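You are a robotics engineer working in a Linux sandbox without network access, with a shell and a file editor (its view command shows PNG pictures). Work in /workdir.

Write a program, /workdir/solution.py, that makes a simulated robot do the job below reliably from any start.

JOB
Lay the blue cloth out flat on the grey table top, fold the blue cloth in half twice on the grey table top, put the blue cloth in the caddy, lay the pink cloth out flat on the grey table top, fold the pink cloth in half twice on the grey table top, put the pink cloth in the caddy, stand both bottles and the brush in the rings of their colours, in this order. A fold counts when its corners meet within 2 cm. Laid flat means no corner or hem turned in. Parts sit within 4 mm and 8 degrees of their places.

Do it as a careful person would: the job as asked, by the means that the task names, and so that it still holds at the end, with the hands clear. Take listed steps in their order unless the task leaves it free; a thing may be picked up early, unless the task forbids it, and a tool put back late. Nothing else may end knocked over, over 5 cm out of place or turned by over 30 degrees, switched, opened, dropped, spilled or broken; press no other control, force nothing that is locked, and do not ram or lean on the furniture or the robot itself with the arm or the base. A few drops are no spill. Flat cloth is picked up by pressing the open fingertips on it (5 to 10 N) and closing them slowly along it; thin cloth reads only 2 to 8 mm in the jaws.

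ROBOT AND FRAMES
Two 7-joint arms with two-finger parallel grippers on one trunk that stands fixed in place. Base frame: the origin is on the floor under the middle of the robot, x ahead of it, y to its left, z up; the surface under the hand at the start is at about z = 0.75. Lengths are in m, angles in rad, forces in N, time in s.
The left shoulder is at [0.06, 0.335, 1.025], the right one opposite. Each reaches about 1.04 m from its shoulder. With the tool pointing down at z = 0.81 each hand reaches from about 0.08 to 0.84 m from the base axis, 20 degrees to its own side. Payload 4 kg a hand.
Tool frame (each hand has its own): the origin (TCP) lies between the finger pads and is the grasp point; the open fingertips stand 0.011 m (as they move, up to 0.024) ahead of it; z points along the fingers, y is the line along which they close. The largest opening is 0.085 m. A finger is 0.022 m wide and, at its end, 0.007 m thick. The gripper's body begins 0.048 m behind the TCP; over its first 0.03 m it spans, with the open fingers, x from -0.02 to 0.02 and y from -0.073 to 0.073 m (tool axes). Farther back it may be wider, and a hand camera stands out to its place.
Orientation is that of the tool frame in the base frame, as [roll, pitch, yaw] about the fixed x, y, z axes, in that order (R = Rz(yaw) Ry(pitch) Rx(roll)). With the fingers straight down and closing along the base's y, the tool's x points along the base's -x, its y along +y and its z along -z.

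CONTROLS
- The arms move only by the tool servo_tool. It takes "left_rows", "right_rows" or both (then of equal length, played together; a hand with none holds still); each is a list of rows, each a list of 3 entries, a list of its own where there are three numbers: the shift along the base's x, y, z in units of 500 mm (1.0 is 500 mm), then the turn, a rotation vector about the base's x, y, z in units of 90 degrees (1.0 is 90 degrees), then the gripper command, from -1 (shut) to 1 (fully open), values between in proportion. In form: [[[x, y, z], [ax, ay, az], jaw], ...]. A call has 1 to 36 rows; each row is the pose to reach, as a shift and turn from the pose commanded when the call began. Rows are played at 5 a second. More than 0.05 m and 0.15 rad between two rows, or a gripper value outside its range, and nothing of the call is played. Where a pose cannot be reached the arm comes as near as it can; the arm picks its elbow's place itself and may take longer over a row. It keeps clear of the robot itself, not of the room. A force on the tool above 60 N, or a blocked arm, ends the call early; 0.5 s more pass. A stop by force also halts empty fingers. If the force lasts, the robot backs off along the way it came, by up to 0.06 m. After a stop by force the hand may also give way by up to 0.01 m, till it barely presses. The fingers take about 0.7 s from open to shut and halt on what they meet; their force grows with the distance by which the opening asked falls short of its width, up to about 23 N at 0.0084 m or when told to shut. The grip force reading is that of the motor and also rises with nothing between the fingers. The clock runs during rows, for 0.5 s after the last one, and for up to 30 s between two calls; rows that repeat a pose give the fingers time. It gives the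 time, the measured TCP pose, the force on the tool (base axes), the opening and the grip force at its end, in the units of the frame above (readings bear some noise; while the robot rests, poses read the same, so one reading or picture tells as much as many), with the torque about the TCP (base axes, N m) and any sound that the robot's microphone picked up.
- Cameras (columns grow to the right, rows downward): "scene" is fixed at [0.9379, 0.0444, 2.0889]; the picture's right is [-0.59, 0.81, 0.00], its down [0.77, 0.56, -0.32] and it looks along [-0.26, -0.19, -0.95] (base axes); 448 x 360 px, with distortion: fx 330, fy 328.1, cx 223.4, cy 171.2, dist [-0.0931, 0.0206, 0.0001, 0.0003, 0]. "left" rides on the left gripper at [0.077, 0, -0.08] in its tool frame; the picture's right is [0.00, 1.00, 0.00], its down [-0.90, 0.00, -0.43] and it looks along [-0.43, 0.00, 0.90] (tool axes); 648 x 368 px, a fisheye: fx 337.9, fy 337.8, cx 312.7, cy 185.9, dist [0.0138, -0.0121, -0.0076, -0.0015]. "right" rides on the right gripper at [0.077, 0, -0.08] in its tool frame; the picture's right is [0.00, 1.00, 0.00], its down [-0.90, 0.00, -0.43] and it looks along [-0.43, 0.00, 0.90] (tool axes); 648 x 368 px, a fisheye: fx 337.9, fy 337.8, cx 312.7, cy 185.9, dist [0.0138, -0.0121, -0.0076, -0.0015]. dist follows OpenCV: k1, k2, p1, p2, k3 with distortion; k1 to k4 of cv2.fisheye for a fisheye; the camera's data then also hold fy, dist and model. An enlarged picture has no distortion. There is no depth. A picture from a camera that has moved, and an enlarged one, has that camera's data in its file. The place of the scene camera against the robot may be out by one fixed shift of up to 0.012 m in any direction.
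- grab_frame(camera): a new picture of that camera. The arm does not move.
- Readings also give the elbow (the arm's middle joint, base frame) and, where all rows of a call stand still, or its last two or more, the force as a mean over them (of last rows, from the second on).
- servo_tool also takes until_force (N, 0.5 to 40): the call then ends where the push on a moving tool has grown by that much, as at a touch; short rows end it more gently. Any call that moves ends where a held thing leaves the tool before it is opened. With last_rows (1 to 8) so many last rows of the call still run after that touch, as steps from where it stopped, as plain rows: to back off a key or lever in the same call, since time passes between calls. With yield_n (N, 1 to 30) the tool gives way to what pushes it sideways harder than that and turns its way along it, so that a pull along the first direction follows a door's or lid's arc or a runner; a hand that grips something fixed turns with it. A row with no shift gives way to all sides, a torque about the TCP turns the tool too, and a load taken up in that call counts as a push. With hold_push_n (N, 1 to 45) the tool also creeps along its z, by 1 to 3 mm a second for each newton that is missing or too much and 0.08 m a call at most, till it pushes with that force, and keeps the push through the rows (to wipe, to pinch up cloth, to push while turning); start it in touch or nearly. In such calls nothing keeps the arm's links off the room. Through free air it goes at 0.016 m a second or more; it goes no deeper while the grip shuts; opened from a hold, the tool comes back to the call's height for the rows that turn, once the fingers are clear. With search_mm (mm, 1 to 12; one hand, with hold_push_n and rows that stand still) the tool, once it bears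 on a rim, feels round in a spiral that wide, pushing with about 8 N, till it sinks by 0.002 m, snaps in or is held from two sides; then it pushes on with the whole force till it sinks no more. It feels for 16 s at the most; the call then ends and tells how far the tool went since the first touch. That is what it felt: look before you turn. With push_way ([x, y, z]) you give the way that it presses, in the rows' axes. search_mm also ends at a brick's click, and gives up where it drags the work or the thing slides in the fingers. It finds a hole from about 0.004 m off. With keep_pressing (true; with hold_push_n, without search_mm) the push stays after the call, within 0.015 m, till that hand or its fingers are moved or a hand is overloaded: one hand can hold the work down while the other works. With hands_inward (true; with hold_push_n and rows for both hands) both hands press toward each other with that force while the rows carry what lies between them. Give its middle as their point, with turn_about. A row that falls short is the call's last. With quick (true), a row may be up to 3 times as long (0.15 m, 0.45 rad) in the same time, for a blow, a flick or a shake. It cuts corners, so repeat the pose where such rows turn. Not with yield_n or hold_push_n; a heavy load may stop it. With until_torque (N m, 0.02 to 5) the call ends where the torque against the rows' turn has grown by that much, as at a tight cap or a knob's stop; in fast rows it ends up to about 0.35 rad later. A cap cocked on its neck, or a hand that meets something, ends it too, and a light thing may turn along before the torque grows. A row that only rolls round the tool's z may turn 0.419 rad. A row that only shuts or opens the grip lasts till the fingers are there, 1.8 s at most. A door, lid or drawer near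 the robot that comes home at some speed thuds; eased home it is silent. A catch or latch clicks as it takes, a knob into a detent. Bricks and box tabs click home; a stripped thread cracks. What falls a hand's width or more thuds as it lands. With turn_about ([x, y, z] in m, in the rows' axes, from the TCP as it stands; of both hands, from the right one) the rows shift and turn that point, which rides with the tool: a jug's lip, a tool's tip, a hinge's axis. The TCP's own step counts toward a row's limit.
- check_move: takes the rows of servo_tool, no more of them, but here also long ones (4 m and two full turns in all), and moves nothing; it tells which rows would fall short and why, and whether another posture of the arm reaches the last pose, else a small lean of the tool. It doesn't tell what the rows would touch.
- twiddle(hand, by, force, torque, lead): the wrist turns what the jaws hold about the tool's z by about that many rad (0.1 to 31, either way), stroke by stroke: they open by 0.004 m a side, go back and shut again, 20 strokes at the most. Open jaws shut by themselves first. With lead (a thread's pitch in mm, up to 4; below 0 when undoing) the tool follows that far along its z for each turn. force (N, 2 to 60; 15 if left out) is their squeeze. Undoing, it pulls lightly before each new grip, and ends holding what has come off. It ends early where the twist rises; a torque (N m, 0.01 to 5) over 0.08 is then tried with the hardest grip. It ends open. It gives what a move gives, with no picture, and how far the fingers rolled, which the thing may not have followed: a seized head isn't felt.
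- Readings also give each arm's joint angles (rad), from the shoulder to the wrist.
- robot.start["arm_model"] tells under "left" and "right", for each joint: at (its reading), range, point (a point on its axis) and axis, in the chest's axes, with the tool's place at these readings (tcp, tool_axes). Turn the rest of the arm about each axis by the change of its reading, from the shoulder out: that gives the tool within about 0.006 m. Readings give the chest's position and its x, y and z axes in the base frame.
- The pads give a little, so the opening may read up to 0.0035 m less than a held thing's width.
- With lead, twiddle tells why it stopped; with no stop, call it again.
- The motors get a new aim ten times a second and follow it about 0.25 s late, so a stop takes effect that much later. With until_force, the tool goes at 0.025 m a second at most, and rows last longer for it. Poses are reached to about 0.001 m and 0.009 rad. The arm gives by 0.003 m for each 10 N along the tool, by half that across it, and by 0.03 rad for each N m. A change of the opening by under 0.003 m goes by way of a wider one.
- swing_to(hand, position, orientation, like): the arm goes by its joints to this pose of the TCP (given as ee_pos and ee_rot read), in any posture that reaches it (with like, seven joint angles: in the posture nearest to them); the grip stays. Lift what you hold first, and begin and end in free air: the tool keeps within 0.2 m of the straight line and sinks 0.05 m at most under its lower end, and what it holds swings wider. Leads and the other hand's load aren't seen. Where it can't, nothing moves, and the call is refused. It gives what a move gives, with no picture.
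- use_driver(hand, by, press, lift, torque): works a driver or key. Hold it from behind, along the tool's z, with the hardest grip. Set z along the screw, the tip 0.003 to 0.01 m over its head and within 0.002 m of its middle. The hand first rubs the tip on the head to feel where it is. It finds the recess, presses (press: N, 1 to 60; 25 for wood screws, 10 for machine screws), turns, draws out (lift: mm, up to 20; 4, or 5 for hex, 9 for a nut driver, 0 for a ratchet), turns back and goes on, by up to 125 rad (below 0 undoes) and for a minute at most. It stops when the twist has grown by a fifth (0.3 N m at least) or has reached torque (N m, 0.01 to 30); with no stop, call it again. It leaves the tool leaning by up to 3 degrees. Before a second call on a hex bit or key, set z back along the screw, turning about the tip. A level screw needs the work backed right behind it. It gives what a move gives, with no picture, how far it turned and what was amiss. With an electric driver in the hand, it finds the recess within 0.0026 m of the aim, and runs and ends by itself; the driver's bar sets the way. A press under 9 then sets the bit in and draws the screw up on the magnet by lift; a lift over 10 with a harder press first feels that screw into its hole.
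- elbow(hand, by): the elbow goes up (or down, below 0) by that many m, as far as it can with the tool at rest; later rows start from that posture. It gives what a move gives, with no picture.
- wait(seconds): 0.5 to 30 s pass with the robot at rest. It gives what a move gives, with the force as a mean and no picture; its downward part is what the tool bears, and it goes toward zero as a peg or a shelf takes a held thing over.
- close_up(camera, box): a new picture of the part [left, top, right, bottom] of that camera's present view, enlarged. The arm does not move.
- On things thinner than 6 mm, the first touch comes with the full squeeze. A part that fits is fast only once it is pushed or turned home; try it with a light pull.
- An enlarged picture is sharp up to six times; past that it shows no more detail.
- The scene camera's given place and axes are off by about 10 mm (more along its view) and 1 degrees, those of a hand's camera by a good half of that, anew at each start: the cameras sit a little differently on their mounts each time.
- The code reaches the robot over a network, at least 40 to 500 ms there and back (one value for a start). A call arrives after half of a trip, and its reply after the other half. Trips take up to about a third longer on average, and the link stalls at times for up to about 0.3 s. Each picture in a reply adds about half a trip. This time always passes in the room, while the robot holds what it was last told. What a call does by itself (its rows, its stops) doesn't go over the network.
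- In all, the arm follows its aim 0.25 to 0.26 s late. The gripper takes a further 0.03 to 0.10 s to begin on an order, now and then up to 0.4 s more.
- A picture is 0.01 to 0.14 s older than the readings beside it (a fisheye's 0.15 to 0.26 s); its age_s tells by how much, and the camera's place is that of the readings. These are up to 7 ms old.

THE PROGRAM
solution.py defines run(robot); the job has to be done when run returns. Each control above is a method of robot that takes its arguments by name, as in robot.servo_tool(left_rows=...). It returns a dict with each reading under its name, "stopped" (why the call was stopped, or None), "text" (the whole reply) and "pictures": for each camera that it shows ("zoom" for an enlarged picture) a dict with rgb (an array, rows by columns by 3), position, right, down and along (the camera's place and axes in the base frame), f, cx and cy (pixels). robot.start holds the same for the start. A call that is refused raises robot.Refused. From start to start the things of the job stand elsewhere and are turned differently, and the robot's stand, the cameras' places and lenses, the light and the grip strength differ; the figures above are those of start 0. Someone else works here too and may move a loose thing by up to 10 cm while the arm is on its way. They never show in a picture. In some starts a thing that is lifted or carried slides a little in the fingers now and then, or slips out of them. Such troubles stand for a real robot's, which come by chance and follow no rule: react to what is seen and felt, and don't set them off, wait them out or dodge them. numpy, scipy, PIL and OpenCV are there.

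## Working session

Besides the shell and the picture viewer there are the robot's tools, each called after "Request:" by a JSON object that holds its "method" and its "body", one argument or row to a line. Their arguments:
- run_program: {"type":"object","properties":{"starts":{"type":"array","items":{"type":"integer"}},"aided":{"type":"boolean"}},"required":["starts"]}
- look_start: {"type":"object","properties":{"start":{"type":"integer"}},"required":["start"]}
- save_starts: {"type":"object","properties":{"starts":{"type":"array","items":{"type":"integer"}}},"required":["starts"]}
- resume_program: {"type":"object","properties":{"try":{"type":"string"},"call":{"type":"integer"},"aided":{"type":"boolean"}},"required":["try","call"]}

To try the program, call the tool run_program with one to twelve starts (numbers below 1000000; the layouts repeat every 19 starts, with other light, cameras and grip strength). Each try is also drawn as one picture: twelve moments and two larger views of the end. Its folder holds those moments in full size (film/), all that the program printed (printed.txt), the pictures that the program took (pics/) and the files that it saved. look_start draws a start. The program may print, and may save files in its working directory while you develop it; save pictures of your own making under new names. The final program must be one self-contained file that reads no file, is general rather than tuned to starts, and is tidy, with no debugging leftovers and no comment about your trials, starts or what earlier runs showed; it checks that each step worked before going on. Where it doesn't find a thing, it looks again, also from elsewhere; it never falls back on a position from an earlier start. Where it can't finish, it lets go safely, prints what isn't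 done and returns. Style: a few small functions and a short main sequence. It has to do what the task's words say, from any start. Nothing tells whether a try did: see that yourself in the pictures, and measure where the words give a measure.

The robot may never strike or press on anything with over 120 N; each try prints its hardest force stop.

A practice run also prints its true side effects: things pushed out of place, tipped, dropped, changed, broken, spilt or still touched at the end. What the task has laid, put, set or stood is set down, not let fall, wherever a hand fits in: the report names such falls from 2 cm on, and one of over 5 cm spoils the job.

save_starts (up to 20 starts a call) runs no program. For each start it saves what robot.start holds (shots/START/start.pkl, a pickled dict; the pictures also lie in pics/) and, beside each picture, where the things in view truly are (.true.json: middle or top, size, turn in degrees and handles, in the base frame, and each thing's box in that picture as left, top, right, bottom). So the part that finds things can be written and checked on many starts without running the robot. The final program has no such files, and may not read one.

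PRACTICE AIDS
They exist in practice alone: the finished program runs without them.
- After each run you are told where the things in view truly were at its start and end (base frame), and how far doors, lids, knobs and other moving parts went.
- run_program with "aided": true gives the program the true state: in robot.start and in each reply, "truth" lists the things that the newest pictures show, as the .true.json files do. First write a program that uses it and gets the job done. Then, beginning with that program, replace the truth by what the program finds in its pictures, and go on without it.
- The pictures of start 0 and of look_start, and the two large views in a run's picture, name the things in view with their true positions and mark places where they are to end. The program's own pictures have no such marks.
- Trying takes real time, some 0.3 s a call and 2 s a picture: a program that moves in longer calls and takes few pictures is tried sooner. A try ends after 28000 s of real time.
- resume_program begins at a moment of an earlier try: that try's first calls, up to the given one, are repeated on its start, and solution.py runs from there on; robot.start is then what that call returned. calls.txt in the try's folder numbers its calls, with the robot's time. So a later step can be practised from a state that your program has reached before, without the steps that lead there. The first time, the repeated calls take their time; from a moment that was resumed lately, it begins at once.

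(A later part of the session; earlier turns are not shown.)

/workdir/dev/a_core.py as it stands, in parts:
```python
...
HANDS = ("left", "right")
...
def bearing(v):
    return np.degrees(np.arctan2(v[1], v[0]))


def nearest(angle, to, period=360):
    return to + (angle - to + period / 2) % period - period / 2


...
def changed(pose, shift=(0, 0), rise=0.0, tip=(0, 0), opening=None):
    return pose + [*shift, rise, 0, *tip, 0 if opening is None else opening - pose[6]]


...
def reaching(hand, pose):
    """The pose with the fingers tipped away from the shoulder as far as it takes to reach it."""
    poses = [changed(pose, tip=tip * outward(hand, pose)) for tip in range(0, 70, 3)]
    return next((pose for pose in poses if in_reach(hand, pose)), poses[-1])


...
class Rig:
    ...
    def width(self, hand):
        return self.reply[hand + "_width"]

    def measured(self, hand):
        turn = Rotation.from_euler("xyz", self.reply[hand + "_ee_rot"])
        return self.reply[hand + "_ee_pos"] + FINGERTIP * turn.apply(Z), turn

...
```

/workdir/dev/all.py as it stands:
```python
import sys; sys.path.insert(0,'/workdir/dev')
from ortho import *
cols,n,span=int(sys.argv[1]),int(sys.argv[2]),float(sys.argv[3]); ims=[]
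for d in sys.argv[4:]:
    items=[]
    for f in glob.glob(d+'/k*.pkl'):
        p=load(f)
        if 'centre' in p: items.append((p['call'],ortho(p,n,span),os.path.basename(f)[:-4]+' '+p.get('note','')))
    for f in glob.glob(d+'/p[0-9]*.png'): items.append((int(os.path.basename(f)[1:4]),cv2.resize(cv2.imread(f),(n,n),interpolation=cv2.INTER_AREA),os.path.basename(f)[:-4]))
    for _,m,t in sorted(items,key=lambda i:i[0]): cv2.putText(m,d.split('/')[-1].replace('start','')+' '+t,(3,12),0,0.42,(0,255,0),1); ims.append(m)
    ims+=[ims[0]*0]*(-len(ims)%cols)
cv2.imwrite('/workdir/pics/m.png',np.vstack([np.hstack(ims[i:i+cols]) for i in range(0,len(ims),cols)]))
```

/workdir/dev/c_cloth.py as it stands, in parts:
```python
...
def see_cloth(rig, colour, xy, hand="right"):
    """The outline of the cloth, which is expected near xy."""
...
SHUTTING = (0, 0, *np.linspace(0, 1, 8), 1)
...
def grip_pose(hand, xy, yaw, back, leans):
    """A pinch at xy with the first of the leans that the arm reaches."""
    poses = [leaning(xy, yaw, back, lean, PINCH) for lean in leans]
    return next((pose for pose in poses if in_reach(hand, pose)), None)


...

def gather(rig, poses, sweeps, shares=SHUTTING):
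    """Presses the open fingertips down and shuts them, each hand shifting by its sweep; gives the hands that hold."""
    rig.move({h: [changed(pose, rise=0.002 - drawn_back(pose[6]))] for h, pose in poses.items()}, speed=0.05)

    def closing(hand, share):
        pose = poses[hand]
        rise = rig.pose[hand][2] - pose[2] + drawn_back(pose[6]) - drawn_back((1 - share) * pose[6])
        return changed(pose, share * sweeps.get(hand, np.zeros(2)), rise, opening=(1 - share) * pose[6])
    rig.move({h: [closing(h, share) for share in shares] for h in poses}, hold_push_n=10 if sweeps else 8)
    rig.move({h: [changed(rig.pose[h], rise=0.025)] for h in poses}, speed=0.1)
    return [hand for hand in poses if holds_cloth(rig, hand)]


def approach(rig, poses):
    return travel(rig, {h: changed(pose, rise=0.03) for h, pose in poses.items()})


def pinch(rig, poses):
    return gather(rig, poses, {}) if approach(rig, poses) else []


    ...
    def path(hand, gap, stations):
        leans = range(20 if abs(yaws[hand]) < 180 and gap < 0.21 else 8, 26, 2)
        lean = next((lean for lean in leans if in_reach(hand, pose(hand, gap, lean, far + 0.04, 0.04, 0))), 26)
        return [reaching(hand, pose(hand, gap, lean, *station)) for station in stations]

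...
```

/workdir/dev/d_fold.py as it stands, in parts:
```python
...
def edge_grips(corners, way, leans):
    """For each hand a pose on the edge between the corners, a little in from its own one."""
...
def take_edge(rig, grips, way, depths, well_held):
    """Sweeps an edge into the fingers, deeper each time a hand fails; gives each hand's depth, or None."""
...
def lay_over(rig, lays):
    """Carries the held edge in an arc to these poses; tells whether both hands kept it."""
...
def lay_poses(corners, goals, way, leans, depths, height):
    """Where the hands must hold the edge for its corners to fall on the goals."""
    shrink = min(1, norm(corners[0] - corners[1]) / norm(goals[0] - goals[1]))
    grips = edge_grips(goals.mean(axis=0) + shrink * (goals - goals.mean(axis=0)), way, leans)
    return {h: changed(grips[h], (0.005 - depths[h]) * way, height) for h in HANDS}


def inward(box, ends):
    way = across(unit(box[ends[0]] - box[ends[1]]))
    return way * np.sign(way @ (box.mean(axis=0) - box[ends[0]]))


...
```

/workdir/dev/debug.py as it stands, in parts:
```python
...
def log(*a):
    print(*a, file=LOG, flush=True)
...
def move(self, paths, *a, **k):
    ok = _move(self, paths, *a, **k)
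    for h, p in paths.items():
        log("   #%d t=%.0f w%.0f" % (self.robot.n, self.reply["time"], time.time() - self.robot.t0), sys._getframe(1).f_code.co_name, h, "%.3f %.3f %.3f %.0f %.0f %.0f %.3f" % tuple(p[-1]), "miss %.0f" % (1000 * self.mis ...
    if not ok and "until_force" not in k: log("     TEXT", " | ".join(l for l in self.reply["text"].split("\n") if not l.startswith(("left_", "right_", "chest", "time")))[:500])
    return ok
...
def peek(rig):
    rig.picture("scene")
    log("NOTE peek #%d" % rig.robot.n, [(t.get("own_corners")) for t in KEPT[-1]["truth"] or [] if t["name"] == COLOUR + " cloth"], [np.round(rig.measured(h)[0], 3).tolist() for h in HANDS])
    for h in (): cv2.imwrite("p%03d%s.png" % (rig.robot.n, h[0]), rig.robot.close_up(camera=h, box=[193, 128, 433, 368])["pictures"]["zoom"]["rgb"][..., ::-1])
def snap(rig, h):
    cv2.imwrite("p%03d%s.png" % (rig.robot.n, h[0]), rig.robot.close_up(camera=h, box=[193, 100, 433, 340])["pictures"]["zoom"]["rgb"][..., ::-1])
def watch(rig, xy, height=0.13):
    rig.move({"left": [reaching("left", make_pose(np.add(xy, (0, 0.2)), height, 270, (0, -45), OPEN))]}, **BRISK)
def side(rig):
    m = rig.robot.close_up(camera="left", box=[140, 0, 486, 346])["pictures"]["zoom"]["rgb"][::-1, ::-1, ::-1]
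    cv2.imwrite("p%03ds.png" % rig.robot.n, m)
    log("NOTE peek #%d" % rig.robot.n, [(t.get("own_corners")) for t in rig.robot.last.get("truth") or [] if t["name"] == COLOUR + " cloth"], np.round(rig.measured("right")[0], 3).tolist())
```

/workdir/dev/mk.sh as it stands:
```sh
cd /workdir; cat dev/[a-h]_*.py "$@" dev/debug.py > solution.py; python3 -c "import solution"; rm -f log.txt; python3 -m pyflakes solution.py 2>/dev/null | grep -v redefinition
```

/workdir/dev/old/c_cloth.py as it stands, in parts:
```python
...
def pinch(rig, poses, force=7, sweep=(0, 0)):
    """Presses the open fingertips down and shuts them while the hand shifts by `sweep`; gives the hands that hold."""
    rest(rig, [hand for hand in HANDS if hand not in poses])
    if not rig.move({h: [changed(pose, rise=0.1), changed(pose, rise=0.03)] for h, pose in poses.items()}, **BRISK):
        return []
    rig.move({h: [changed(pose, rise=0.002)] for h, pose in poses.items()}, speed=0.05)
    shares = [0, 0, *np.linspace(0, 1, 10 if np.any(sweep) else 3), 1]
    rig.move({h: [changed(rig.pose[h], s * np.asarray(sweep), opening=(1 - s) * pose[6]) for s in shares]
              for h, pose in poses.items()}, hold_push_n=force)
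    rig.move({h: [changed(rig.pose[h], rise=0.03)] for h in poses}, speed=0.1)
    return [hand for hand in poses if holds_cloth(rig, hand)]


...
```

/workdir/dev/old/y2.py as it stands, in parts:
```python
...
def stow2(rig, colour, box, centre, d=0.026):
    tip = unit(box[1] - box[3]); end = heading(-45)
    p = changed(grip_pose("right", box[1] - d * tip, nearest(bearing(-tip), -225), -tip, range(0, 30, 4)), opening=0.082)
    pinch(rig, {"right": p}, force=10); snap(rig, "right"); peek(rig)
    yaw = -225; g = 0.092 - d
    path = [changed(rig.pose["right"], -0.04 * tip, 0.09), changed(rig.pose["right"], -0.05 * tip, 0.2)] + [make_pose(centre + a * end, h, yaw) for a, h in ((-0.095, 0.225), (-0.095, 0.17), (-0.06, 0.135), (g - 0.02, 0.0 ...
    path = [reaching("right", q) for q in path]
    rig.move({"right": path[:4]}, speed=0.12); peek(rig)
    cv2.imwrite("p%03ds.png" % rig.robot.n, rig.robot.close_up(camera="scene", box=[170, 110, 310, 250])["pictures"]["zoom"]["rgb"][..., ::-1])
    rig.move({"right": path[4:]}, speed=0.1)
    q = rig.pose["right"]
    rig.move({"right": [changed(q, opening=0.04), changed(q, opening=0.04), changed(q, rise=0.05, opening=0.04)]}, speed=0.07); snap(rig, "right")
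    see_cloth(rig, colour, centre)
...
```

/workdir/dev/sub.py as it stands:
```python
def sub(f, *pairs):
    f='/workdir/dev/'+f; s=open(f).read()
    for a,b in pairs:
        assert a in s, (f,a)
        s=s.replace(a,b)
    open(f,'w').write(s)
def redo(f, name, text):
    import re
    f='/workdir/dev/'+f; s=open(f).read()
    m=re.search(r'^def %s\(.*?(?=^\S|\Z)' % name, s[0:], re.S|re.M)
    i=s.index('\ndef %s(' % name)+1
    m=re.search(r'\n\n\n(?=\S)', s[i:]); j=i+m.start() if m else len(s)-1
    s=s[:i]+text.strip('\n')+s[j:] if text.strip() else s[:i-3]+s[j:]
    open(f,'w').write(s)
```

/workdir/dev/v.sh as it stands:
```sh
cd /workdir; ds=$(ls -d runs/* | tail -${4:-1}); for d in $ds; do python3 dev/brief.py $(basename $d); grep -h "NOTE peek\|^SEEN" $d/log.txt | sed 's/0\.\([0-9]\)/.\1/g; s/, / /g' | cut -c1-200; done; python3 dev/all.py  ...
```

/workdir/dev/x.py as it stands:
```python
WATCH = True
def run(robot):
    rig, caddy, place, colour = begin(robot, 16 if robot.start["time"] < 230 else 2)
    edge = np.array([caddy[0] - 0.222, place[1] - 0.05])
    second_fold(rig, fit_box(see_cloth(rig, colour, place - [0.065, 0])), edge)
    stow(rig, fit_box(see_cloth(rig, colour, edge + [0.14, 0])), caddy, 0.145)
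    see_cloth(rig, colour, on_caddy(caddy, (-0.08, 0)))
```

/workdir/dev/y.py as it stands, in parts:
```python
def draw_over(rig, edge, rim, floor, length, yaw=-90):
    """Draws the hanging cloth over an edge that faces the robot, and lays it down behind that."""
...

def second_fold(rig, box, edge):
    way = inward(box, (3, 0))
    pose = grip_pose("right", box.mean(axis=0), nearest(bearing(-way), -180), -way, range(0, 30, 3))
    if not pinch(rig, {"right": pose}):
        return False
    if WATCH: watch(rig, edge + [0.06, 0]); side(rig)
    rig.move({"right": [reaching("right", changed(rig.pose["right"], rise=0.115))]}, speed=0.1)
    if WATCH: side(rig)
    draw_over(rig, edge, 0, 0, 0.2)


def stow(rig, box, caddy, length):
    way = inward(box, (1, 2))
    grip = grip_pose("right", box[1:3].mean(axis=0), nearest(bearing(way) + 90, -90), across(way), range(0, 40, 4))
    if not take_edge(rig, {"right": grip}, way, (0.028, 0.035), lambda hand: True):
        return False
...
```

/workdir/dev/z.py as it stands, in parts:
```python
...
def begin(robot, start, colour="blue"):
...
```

View /workdir/pics/m.png

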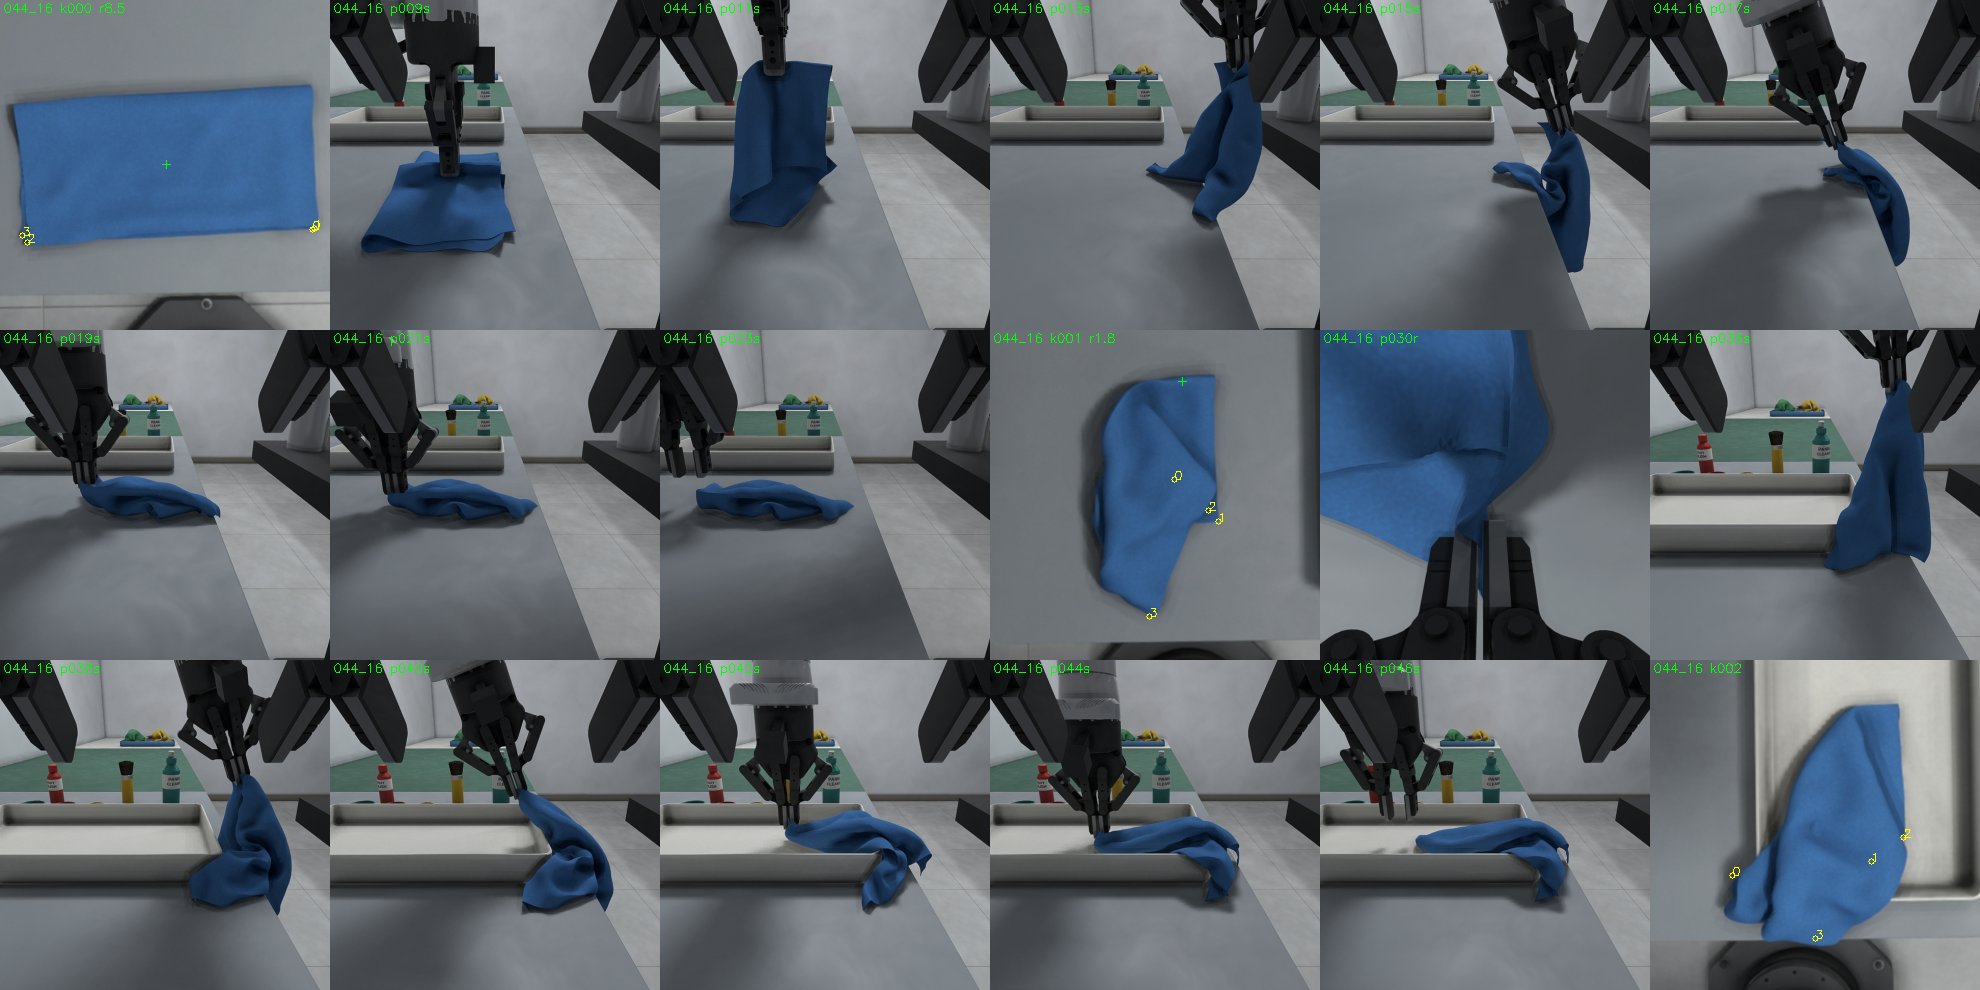

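```bash
cd /workdir; python3 - <<'E'
import sys; sys.path.insert(0,'dev')
from sub import *
redo('y.py','second_fold','''
def second_fold(rig, box, edge):
    way = inward(box, (3, 0))
    pose = changed(grip_pose("right", box.mean(axis=0) - OFF * way, nearest(bearing(-way), -180), -way, range(0, 30, 3)), opening=WIDTH)
    if not pinch(rig, {"right": pose}):
        return False
    for _ in range(2):
        if rig.width("right") > 0.004:
            rig.move({"right": [changed(pose, rise=0.004, opening=0)]}, speed=0.05)
            gather(rig, {"right": changed(pose, opening=0.025)}, {})
    if WATCH: watch(rig, edge + [0.06, 0]); side(rig)
    rig.move({"right": [reaching("right", changed(rig.pose["right"], rise=0.115))]}, speed=0.1)
    if WATCH: side(rig)
    draw_over(rig, edge, 0, 0, 0.2)
''')
E
echo "OFF, WIDTH = 0.0, 0.065" >> dev/x.py
sh dev/mk.sh dev/z.py dev/y.py dev/x.py
```

```text
(no output)
```

Request:
{"method": "resume_program", "body": {
  "try": "043_start16",
  "call": 105,
  "aided": true
}}

```text
start 16: the program ran to its end; ended at 281 s after 52 calls; force stops 0; side effects: none; picture: runs/045_start16/film.png
truly, at the start (base frame, m): blue cloth middle [0.509, 0.434, 0.771], its own corners [[0.515, 0.445, 0.751], [0.514, 0.364, 0.754], [0.488, 0.458, 0.79], [0.587, 0.515, 0.751]], 27% lying open; grey table top top [0.8, 0.1, 0.75], turned 90.0 degrees; caddy top [0.622, -0.165, 0.754], turned -90.0 degrees; pink cloth middle [0.743, 0.467, 0.765], its own corners [[0.669, 0.495, 0.751], [0.732, 0.446, 0.751], [0.868, 0.435, 0.751], [0.806, 0.519, 0.753]], 26% lying open; spray bottle middle [0.497, -0.365, 0.81], turned -149.0 degrees; polish bottle middle [0.756, -0.383, 0.795], turned 154.0 degrees; dusting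 brush middle [0.596, -0.387, 0.798], turned 62.0 degrees; panel caddy middle [0.622, -0.188, 0.77], turned -90.0 degrees
truly, at the end (base frame, m): blue cloth middle [0.506, -0.157, 0.773], its own corners [[0.442, -0.075, 0.751], [0.474, -0.23, 0.756], [0.516, -0.256, 0.766], [0.419, -0.147, 0.755]], 32% lying open; grey table top top [0.8, 0.1, 0.75], turned 90.0 degrees; caddy top [0.622, -0.165, 0.754], turned -90.0 degrees; pink cloth middle [0.743, 0.467, 0.765], its own corners [[0.669, 0.495, 0.751], [0.732, 0.446, 0.751], [0.868, 0.435, 0.751], [0.806, 0.519, 0.753]], 26% lying open; spray bottle middle [0.497, -0.365, 0.81], turned -149.0 degrees; polish bottle middle [0.756, -0.383, 0.795], turned 154.0 degrees; dusting brush middle [0.596, -0.387, 0.798], turned 62.0 degrees; panel caddy middle [0.622, -0.188, 0.77], turned -90.0 degrees
```

```bash
cd /workdir; sh dev/v.sh 6 330 0.3 1
```

```text
045_start16 
  blue t=210 #3:51{F1 2,9} w2.5 1#26:30{F2 52/52} w0.0 w1.7 2#52:34
SEEN k000 #3 t=210 blue cover .51 [[129 268 130 266] [2 1 3 3] 3] [[.458 -.012 .755] [.459 -.014 .755] [.446 .247 .76] [.453 .252 .759]] .51 .765
NOTE peek #9 [[[.459 .019 .756] [.461 .018 .757] [.447 .219 .758] [.459 .236 .762]]] [.517 .121 .772]
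NOTE peek #11 [[[.455 .116 .781] [.451 .112 .783] [.45 .143 .785] [.472 .135 .751]]] [.516 .121 .886]
NOTE peek #13 [[[.361 .025 .782] [.363 .021 .786] [.334 .021 .787] [.342 .048 .753]]] [.359 .084 .888]
NOTE peek #15 [[[.361 .027 .703] [.364 .022 .706] [.338 .018 .709] [.343 .05 .674]]] [.36 .084 .81]
NOTE peek #17 [[[.399 .025 .696] [.401 .021 .698] [.386 .012 .701] [.374 .048 .668]]] [.43 .083 .789]
NOTE peek #19 [[[.476 .023 .751] [.482 .02 .751] [.48 .008 .756] [.445 .045 .761]]] [.569 .084 .775]
NOTE peek #21 [[[.498 .025 .751] [.503 .022 .751] [.501 .009 .756] [.467 .047 .762]]] [.598 .084 .762]
NOTE peek #23 [[[.498 .025 .751] [.504 .022 .751] [.503 .009 .756] [.468 .047 .761]]] [.641 .083 .792]
SEEN k001 #26 t=245 blue cover .30 [[161 136 143 135] [31 3 7 3] 23] [[.498 .025 .751] [.504 .022 .751] [.503 .009 .756] [.468 .047 .761]] .29 .777
NOTE peek #39 [[[.491 -.06 .766] [.425 -.233 .805] [.376 -.238 .84] [.382 -.107 .732]]] [.406 -.17 .93]
NOTE peek #41 [[[.449 -.033 .751] [.429 -.226 .751] [.392 -.255 .765] [.393 -.096 .689]]] [.406 -.169 .85]
NOTE peek #43 [[[.446 -.026 .751] [.444 -.225 .751] [.428 -.259 .764] [.394 -.102 .692]]] [.477 -.169 .83]
NOTE peek #45 [[[.446 -.051 .751] [.449 -.235 .764] [.488 -.256 .77] [.4 -.14 .733]]] [.559 -.17 .778]
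NOTE peek #47 [[[.442 -.075 .751] [.474 -.23 .755] [.516 -.256 .766] [.421 -.148 .754]]] [.593 -.168 .768]
NOTE peek #49 [[[.442 -.075 .751] [.474 -.23 .756] [.516 -.256 .766] [.419 -.147 .755]]] [.634 -.169 .797]
SEEN k002 #52 t=281 blue cover .34 [[124 140 284 143] [7 5 45 28] 24] [[.442 -.075 .751] [.474 -.23 .756] [.516 -.256 .766] [.419 -.147 .755]] .32 .808
```

View /workdir/pics/m.png

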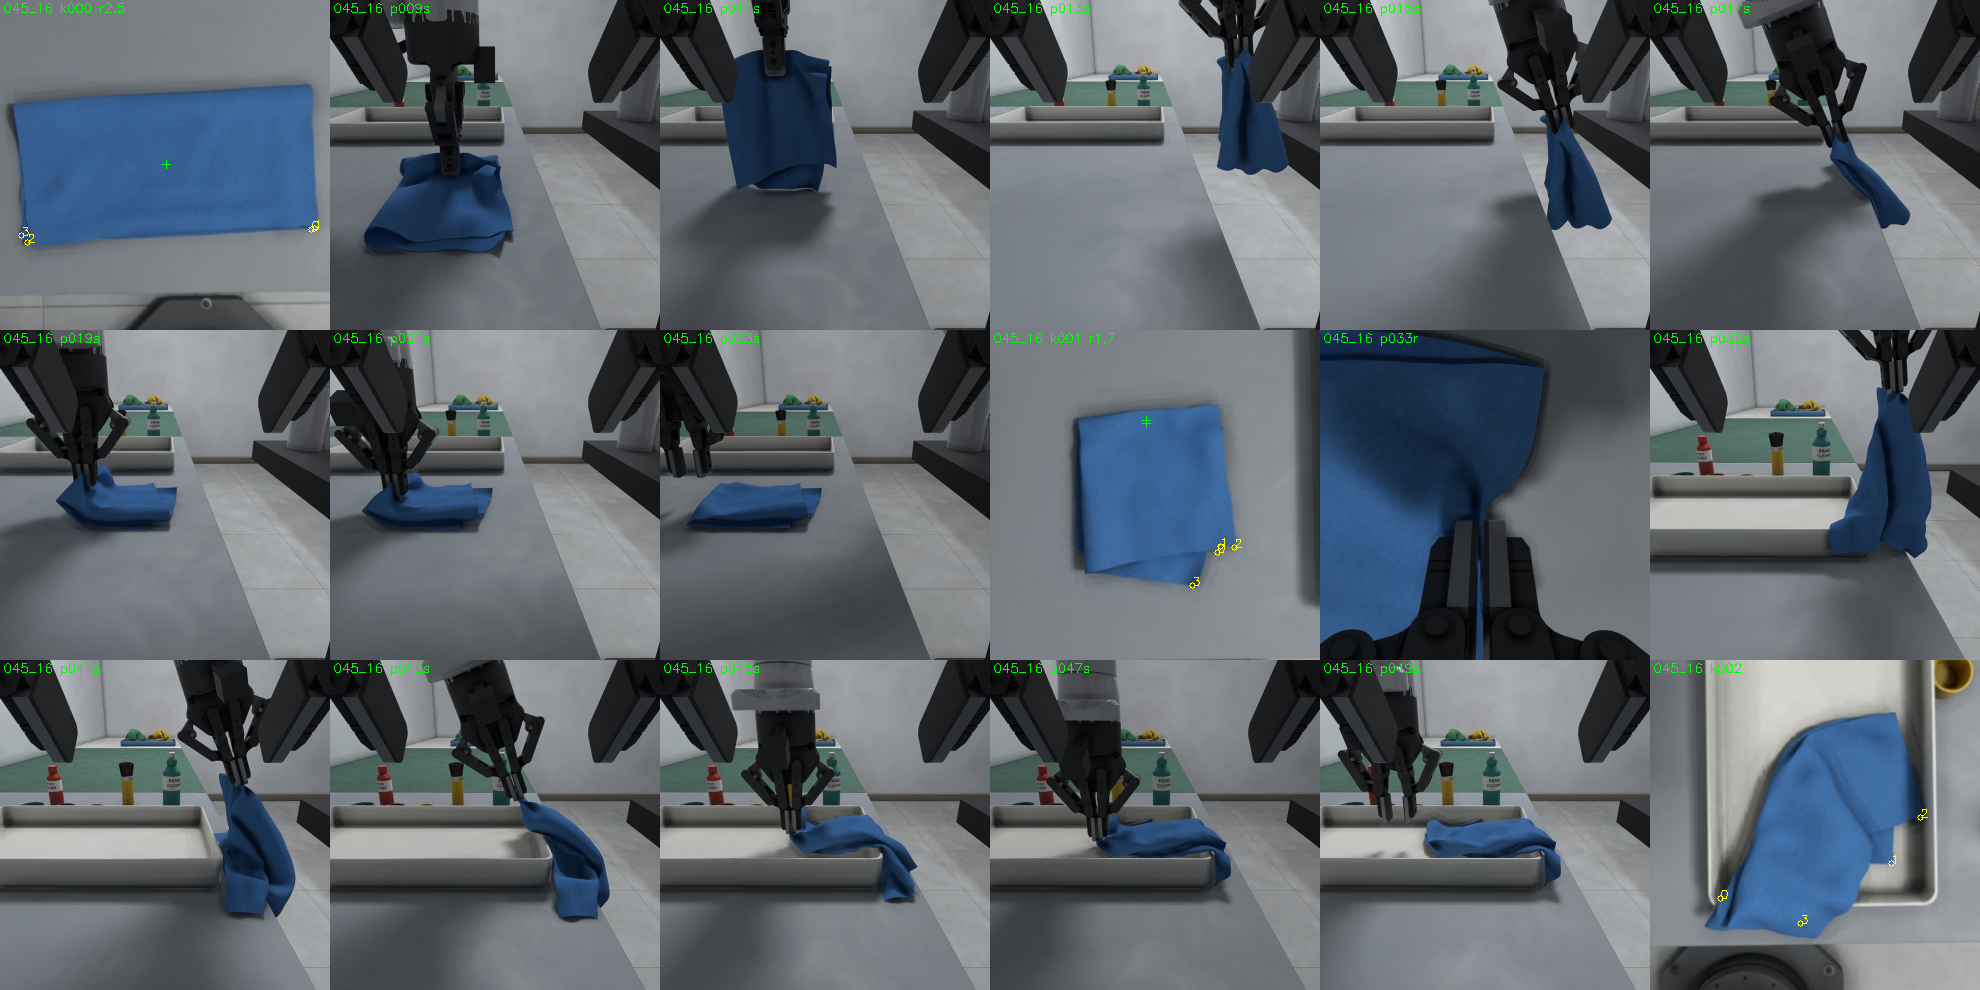

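```bash
cd /workdir; python3 - <<'E'
import sys; sys.path.insert(0,'dev')
from sub import *
sub('c_cloth.py',('def gather(rig, poses, sweeps, shares=SHUTTING):','def gather(rig, poses, sweeps, shares=SHUTTING, force=9):'),('hold_push_n=10 if sweeps else 8','hold_push_n=force'))
E
cat > dev/x.py <<'E'
WATCH = True
def run(robot):
    rig, caddy, place, colour = begin(robot, 16)
    box = np.array([[.458, -.014], [.587, -.014], [.577, .254], [.448, .252]])
    way = inward(box, (3, 0))
    pose = changed(grip_pose("right", box.mean(axis=0) - OFF * way, nearest(bearing(-way), -180), -way, range(0, 30, 3)), opening=WIDTH)
    approach(rig, {"right": pose})
    gather(rig, {"right": pose}, {}, SH, FORCE)
    peek(rig); snap(rig, "right")
    rig.move({"right": [reaching("right", changed(rig.pose["right"], rise=0.135))]}, speed=0.1)
    watch(rig, [0.46, 0.085]); side(rig)
E
echo "OFF, WIDTH, FORCE, SH = 0.0, 0.06, 25, SHUTTING" > dev/p.py
sh dev/mk.sh dev/z.py dev/y.py dev/x.py dev/p.py
```

```text
(no output)
```

Request:
{"method": "resume_program", "body": {
  "try": "043_start16",
  "call": 105,
  "aided": true
}}

```text
start 16: the program ran to its end; ended at 220 s after 9 calls; force stops 0; side effects: blue cloth is still touched; picture: runs/046_start16/film.png
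truly, at the start (base frame, m): blue cloth middle [0.509, 0.434, 0.771], its own corners [[0.515, 0.445, 0.751], [0.514, 0.364, 0.754], [0.488, 0.458, 0.79], [0.587, 0.515, 0.751]], 27% lying open; grey table top top [0.8, 0.1, 0.75], turned 90.0 degrees; caddy top [0.622, -0.165, 0.754], turned -90.0 degrees; pink cloth middle [0.743, 0.467, 0.765], its own corners [[0.669, 0.495, 0.751], [0.732, 0.446, 0.751], [0.868, 0.435, 0.751], [0.806, 0.519, 0.753]], 26% lying open; spray bottle middle [0.497, -0.365, 0.81], turned -149.0 degrees; polish bottle middle [0.756, -0.383, 0.795], turned 154.0 degrees; dusting brush middle [0.596, -0.387, 0.798], turned 62.0 degrees; panel caddy middle [0.622, -0.188, 0.77], turned -90.0 degrees
truly, at the end (base frame, m): blue cloth middle [0.512, 0.122, 0.849], its own corners [[0.459, 0.091, 0.797], [0.463, 0.073, 0.804], [0.472, 0.169, 0.808], [0.464, 0.124, 0.775]], 10% lying open; grey table top top [0.8, 0.1, 0.75], turned 90.0 degrees; caddy top [0.622, -0.165, 0.754], turned -90.0 degrees; pink cloth middle [0.743, 0.467, 0.765], its own corners [[0.669, 0.495, 0.751], [0.732, 0.446, 0.751], [0.868, 0.435, 0.751], [0.806, 0.519, 0.753]], 26% lying open; spray bottle middle [0.497, -0.365, 0.81], turned -149.0 degrees; polish bottle middle [0.756, -0.383, 0.795], turned 154.0 degrees; dusting brush middle [0.596, -0.387, 0.798], turned 62.0 degrees; panel caddy middle [0.622, -0.188, 0.77], turned -90.0 degrees
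```

```bash
cd /workdir; echo "OFF, WIDTH, FORCE, SH = 0.0, 0.06, 9, (*SHUTTING, *np.linspace(1,0,8), *SHUTTING)" > dev/p.py
sh dev/mk.sh dev/z.py dev/y.py dev/x.py dev/p.py
```

```text
(no output)
```

Request:
{"method": "resume_program", "body": {
  "try": "043_start16",
  "call": 105,
  "aided": true
}}

```text
start 16: the program ran to its end; ended at 225 s after 9 calls; force stops 0; side effects: blue cloth is still touched; picture: runs/047_start16/film.png
truly, at the start (base frame, m): blue cloth middle [0.509, 0.434, 0.771], its own corners [[0.515, 0.445, 0.751], [0.514, 0.364, 0.754], [0.488, 0.458, 0.79], [0.587, 0.515, 0.751]], 27% lying open; grey table top top [0.8, 0.1, 0.75], turned 90.0 degrees; caddy top [0.622, -0.165, 0.754], turned -90.0 degrees; pink cloth middle [0.743, 0.467, 0.765], its own corners [[0.669, 0.495, 0.751], [0.732, 0.446, 0.751], [0.868, 0.435, 0.751], [0.806, 0.519, 0.753]], 26% lying open; spray bottle middle [0.497, -0.365, 0.81], turned -149.0 degrees; polish bottle middle [0.756, -0.383, 0.795], turned 154.0 degrees; dusting brush middle [0.596, -0.387, 0.798], turned 62.0 degrees; panel caddy middle [0.622, -0.188, 0.77], turned -90.0 degrees
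truly, at the end (base frame, m): blue cloth middle [0.514, 0.119, 0.859], its own corners [[0.447, 0.099, 0.809], [0.449, 0.099, 0.807], [0.45, 0.125, 0.801], [0.471, 0.121, 0.783]], 7% lying open; grey table top top [0.8, 0.1, 0.75], turned 90.0 degrees; caddy top [0.622, -0.165, 0.754], turned -90.0 degrees; pink cloth middle [0.743, 0.467, 0.765], its own corners [[0.669, 0.495, 0.751], [0.732, 0.446, 0.751], [0.868, 0.435, 0.751], [0.806, 0.519, 0.753]], 26% lying open; spray bottle middle [0.497, -0.365, 0.81], turned -149.0 degrees; polish bottle middle [0.756, -0.383, 0.795], turned 154.0 degrees; dusting brush middle [0.596, -0.387, 0.798], turned 62.0 degrees; panel caddy middle [0.622, -0.188, 0.77], turned -90.0 degrees
```

```bash
cd /workdir; sh dev/v.sh 2 450 0.3 2
```

```text
046_start16 w3.1
NOTE peek #5 [[[.459 .016 .755] [.461 .016 .756] [.45 .219 .759] [.461 .229 .76]]] [[.521 .354 1.011] [.518 .121 .759]]
NOTE peek #9 [[[.459 .091 .797] [.463 .073 .804] [.472 .169 .807] [.464 .124 .775]]] [.517 .12 .893]
047_start16 w2.5
NOTE peek #5 [[[.462 .016 .755] [.465 .013 .755] [.448 .217 .757] [.457 .231 .76]]] [[.521 .354 1.011] [.518 .12 .77]]
NOTE peek #9 [[[.447 .099 .809] [.449 .099 .807] [.45 .125 .801] [.471 .121 .782]]] [.517 .12 .905]
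```

View /workdir/pics/m.png

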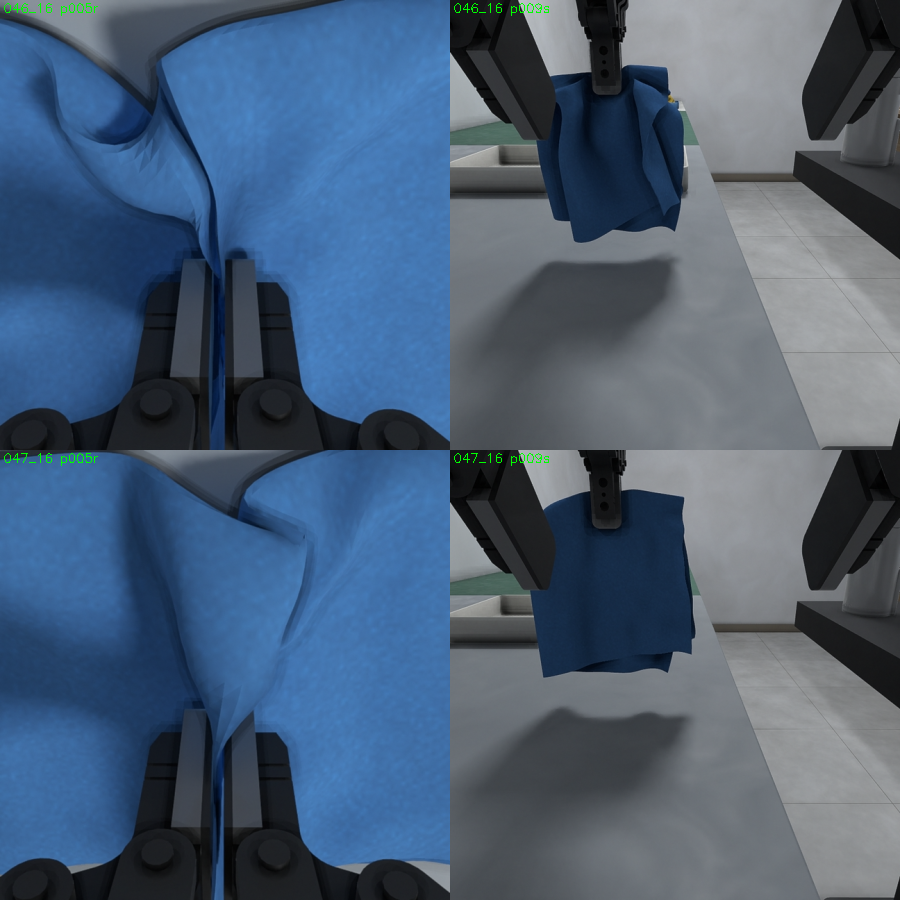

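```bash
cd /workdir; for d in runs/043*; do grep -h "^SEEN" $d/log.txt | awk '$7>0.88' | sed "s/0\.\([0-9]\)/.\1/g; s/, / /g; s/SEEN/${d#*start}/; s/blue cover//" | cut -c1-190; done; python3 dev/ortho.py 6 320 runs/043_start11/k02[2-5].pkl runs/043_start14/k02[3-5].pkl runs/043_start9/k02[0-3].pkl runs/043_start9/k027.pkl
```

```text
11 k022 #103 t=211  .91 [[236 260 234 263] [2 2 1 9] 16] [[.442 -.214 .754] [.665 -.181 .767] [.643 .067 .771] [.413 .039 .751]] .89 .771
11 k023 #114 t=240  1.01 [[259 262 264 264] [7 1 16 4] 11] [[.645 -.192 .761] [.39 -.17 .751] [.403 .085 .751] [.647 .051 .766]] .97 .766
11 k024 #125 t=274  1.00 [[254 257 267 268] [3 2 10 10] 11] [[.426 -.206 .752] [.679 -.181 .762] [.673 .065 .761] [.419 .054 .751]] .97 .762
11 k025 #136 t=307  1.02 [[261 265 262 264] [8 1 6 3] 6] [[.667 -.193 .761] [.412 -.168 .752] [.421 .087 .752] [.677 .061 .765]] .98 .765
11 k026 #141 t=320  1.02 [[261 265 262 264] [8 1 6 2] 6] [[.667 -.193 .761] [.412 -.168 .752] [.421 .087 .752] [.677 .061 .765]] .98 .765
14 k023 #114 t=225  .99 [[257 254 263 263] [3 1 6 8] 7] [[.401 -.033 .756] [.66 -.046 .763] [.669 .214 .763] [.416 .226 .751]] .97 .764
14 k024 #125 t=252  .90 [[233 257 233 263] [1 2 2 3] 7] [[.68 -.027 .766] [.444 -.068 .751] [.414 .197 .753] [.635 .209 .752]] .89 .766
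14 k025 #136 t=284  .98 [[252 261 252 265] [6 1 1 7] 9] [[.412 -.037 .765] [.662 -.037 .763] [.657 .226 .763] [.402 .221 .751]] .97 .765
14 k026 #144 t=303  .97 [[250 262 253 261] [3 1 1 7] 9] [[.41 -.04 .759] [.662 -.037 .763] [.656 .226 .763] [.402 .217 .751]] .95 .764
16 k019 #88 t=169  1.00 [[260 260 255 265] [3 1 3 7] 10] [[.458 -.011 .758] [.714 -.002 .763] [.708 .261 .761] [.457 .249 .764]] .97 .764
16 k020 #96 t=187  .99 [[257 261 256 260] [2 0 4 7] 8] [[.458 -.012 .755] [.711 -.003 .763] [.707 .261 .761] [.456 .246 .764]] .95 .764
2 k021 #92 t=176  .99 [[256 257 265 265] [5 25 1 7] 19] [[.664 .268 .752] [.634 .034 .772] [.398 .015 .751] [.405 .274 .752]] .96 .772
2 k022 #103 t=210  1.02 [[260 265 265 261] [6 2 2 1] 5] [[.381 .269 .756] [.389 .013 .759] [.644 .009 .763] [.643 .272 .758]] .98 .763
2 k023 #111 t=230  1.01 [[259 266 265 254] [4 3 3 1] 4] [[.379 .266 .755] [.385 .013 .753] [.641 .007 .763] [.641 .272 .758]] .96 .763
5 k021 #83 t=144  .99 [[258 260 258 262] [1 16 3 7] 10] [[.646 .218 .764] [.391 .198 .753] [.404 -.06 .751] [.663 -.03 .751]] .97 .764
5 k022 #94 t=179  1.00 [[258 264 260 261] [12 2 5 1] 9] [[.422 .262 .751] [.67 .222 .773] [.648 -.035 .76] [.4 .012 .769]] .97 .773
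5 k023 #105 t=209  1.00 [[261 260 256 265] [2 8 2 3] 7] [[.66 .222 .765] [.405 .201 .751] [.426 -.065 .751] [.684 -.035 .751]] .98 .765
5 k024 #116 t=242  1.00 [[253 265 259 263] [7 1 5 1] 8] [[.417 .257 .751] [.667 .233 .767] [.654 -.031 .761] [.404 -.001 .767]] .97 .767
5 k025 #124 t=260  .98 [[253 265 259 255] [1 1 7 0] 7] [[.416 .254 .751] [.666 .234 .767] [.652 -.032 .762] [.396 -.003 .755]] .95 .767
9 k020 #89 t=203  .99 [[256 259 262 261] [3 6 2 13] 14] [[.644 .121 .753] [.653 -.128 .768] [.4 -.156 .751] [.399 .091 .773]] .96 .773
9 k021 #100 t=240  .98 [[253 256 263 268] [13 22 12 5] 18] [[.447 .164 .751] [.7 .1 .751] [.619 -.11 .751] [.407 -.084 .772]] .95 .772
9 k022 #111 t=280  1.00 [[260 265 259 261] [6 15 0 6] 12] [[.641 .122 .751] [.384 .055 .759] [.442 -.19 .755] [.684 -.131 .751]] .98 .763
9 k023 #122 t=311  1.01 [[259 262 265 263] [7 2 1 17] 13] [[.657 .134 .761] [.657 -.131 .751] [.401 -.127 .759] [.412 .113 .774]] .99 .774
9 k027 #158 t=422  .98 [[256 249 258 267] [1 0 3 3] 8] [[.422 .132 .751] [.403 -.136 .757] [.668 -.139 .751] [.675 .101 .751]] .96 .763
9 k028 #165 t=442  .98 [[257 256 259 257] [4 2 3 3] 7] [[.418 .127 .751] [.401 -.132 .751] [.663 -.145 .751] [.672 .105 .753]] .95 .763
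```

View /workdir/pics/m.png

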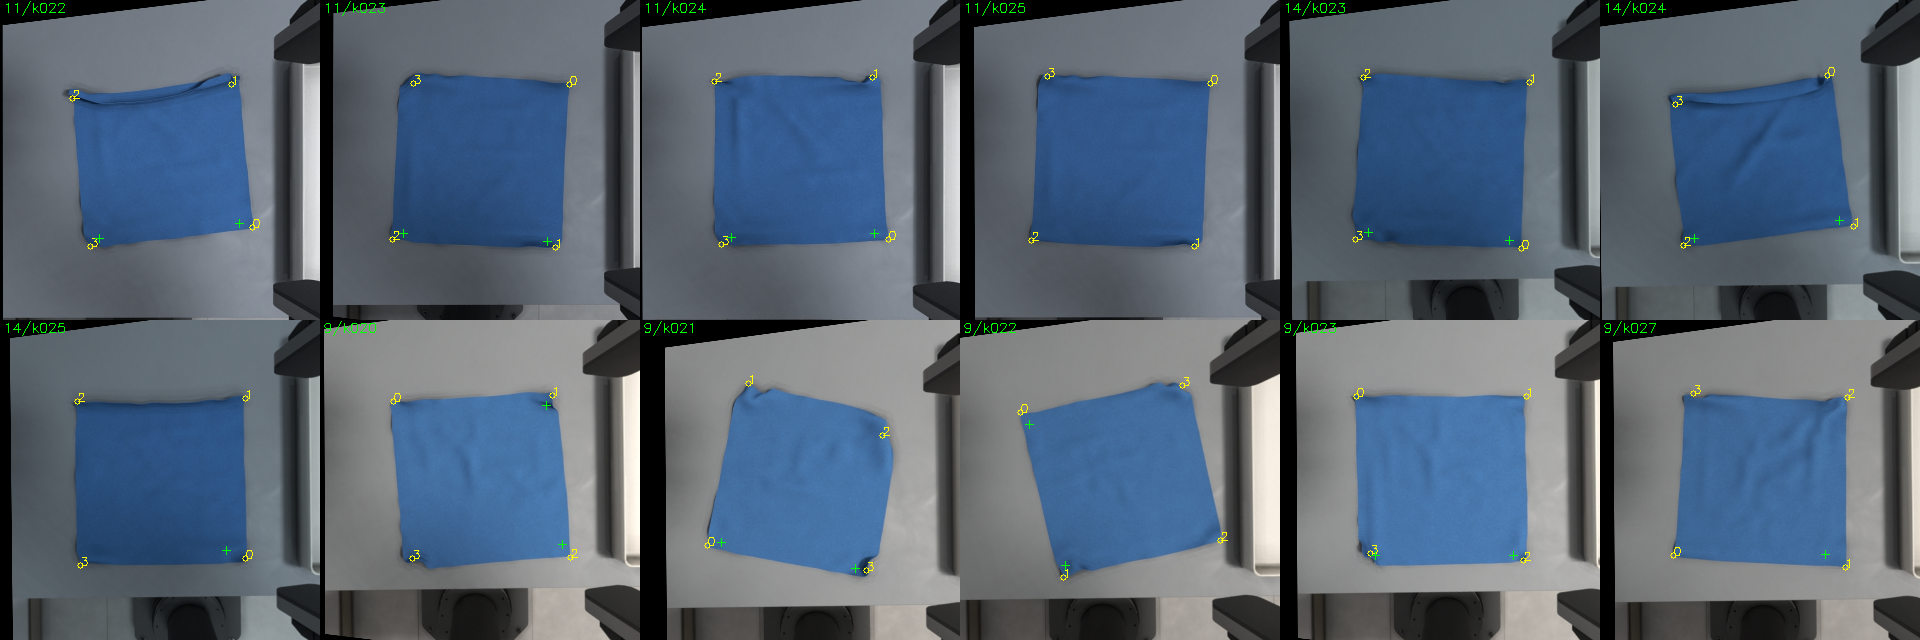

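```bash
cd /workdir; cat > dev/x.py <<'E'
def run(robot):
    rig, caddy, place, colour = begin(robot, 16)
    box = np.array([[.458, -.014], [.587, -.014], [.577, .254], [.448, .252]])
    way, corners = inward(box, (0, 1)), box[[1, 0]]
    grips = {h: changed(g, tip=TIP * way) for h, g in edge_grips(corners, way, (12, 12)).items()}
    depths = take_edge(rig, grips, way, (DEPTH,), lambda hand: True)
    snap(rig, "right"); peek(rig)
    way = -inward(box, (3, 2))
    lays = lay_poses(corners, box[[2, 3]], way, (8, 16), depths, 0.01)
    lay_over(rig, lays)
    snap(rig, "right"); peek(rig)
    for shift, rise in WIPE:
        rig.move({h: [changed(lays[h], (0.02 + shift) * way, rise, opening=0.04)] for h in HANDS}, speed=0.05)
        snap(rig, "right")
    see_cloth(rig, colour, [0.52, 0.19])
E
cat >> dev/debug.py <<'E'
def snap(rig, h):
    cv2.imwrite("p%03d%s.png" % (rig.robot.n, h[0]), rig.robot.close_up(camera=h, box=[193, 100, 433, 340])["pictures"]["zoom"]["rgb"][..., ::-1])
    log("NOTE peek #%d" % (rig.robot.n - 1), [(t.get("own_corners")) for t in rig.robot.last.get("truth") or [] if t["name"] == COLOUR + " cloth"], np.round(rig.measured(h)[0], 3).tolist())
E
sed -i 's/; peek(rig)//' dev/x.py
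echo "DEPTH, TIP, WIPE = 0.036, 2, ((0, 0), (0.012, 0.006), (0.024, 0.01), (0.045, 0.01))" > dev/p.py
sh dev/mk.sh dev/z.py dev/x.py dev/p.py
```

```text
(no output)
```

Request:
{"method": "resume_program", "body": {
  "try": "043_start16",
  "call": 105,
  "aided": true
}}

```text
start 16: the program ran to its end; ended at 231 s after 18 calls; force stops 0; side effects: none; picture: runs/048_start16/film.png
truly, at the start (base frame, m): blue cloth middle [0.509, 0.434, 0.771], its own corners [[0.515, 0.445, 0.751], [0.514, 0.364, 0.754], [0.488, 0.458, 0.79], [0.587, 0.515, 0.751]], 27% lying open; grey table top top [0.8, 0.1, 0.75], turned 90.0 degrees; caddy top [0.622, -0.165, 0.754], turned -90.0 degrees; pink cloth middle [0.743, 0.467, 0.765], its own corners [[0.669, 0.495, 0.751], [0.732, 0.446, 0.751], [0.868, 0.435, 0.751], [0.806, 0.519, 0.753]], 26% lying open; spray bottle middle [0.497, -0.365, 0.81], turned -149.0 degrees; polish bottle middle [0.756, -0.383, 0.795], turned 154.0 degrees; dusting brush middle [0.596, -0.387, 0.798], turned 62.0 degrees; panel caddy middle [0.622, -0.188, 0.77], turned -90.0 degrees
truly, at the end (base frame, m): blue cloth middle [0.515, 0.129, 0.756], its own corners [[0.475, 0.003, 0.757], [0.46, 0.103, 0.77], [0.446, 0.241, 0.76], [0.453, 0.246, 0.759]], 43% lying open; grey table top top [0.8, 0.1, 0.75], turned 90.0 degrees; caddy top [0.622, -0.165, 0.754], turned -90.0 degrees; pink cloth middle [0.743, 0.467, 0.765], its own corners [[0.669, 0.495, 0.751], [0.732, 0.446, 0.751], [0.868, 0.435, 0.751], [0.806, 0.519, 0.753]], 26% lying open; spray bottle middle [0.497, -0.365, 0.81], turned -149.0 degrees; polish bottle middle [0.756, -0.383, 0.795], turned 154.0 degrees; dusting brush middle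 [0.596, -0.387, 0.798], turned 62.0 degrees
```

```bash
cd /workdir; sh dev/v.sh 4 450 0.3 1
```

```text
048_start16 w1.7,2.7 !#6 lay_over l m157  !#6 lay_over r m160  !#8 run l m167  !#8 run r m177  !#10 run l m167  !#10 run r m186  !#12 run l m169  !#12 run r m192  !#14 run l m181  !#14 run r m212  
  blue t=231 #18:43
NOTE peek #4 [[[.467 .021 .78] [.471 .021 .784] [.446 .241 .76] [.453 .246 .759]]] [.478 .022 .773]
NOTE peek #6 [[[.465 .072 .829] [.469 .072 .833] [.446 .241 .76] [.453 .246 .759]]] [.476 .073 .822]
NOTE peek #8 [[[.475 .003 .757] [.46 .103 .77] [.446 .241 .76] [.453 .246 .759]]] [.476 .074 .821]
NOTE peek #10 [[[.475 .003 .757] [.46 .103 .77] [.446 .241 .76] [.453 .246 .759]]] [.475 .075 .821]
NOTE peek #12 [[[.475 .003 .757] [.46 .103 .77] [.446 .241 .76] [.453 .246 .759]]] [.474 .079 .819]
NOTE peek #14 [[[.475 .003 .757] [.46 .103 .77] [.446 .241 .76] [.453 .246 .759]]] [.474 .08 .818]
SEEN k000 #18 t=231 blue cover .43 [[133 211 132 245] [17 9 4 5] 14] [[.475 .003 .757] [.46 .103 .77] [.446 .241 .76] [.453 .246 .759]] .43 .789
```

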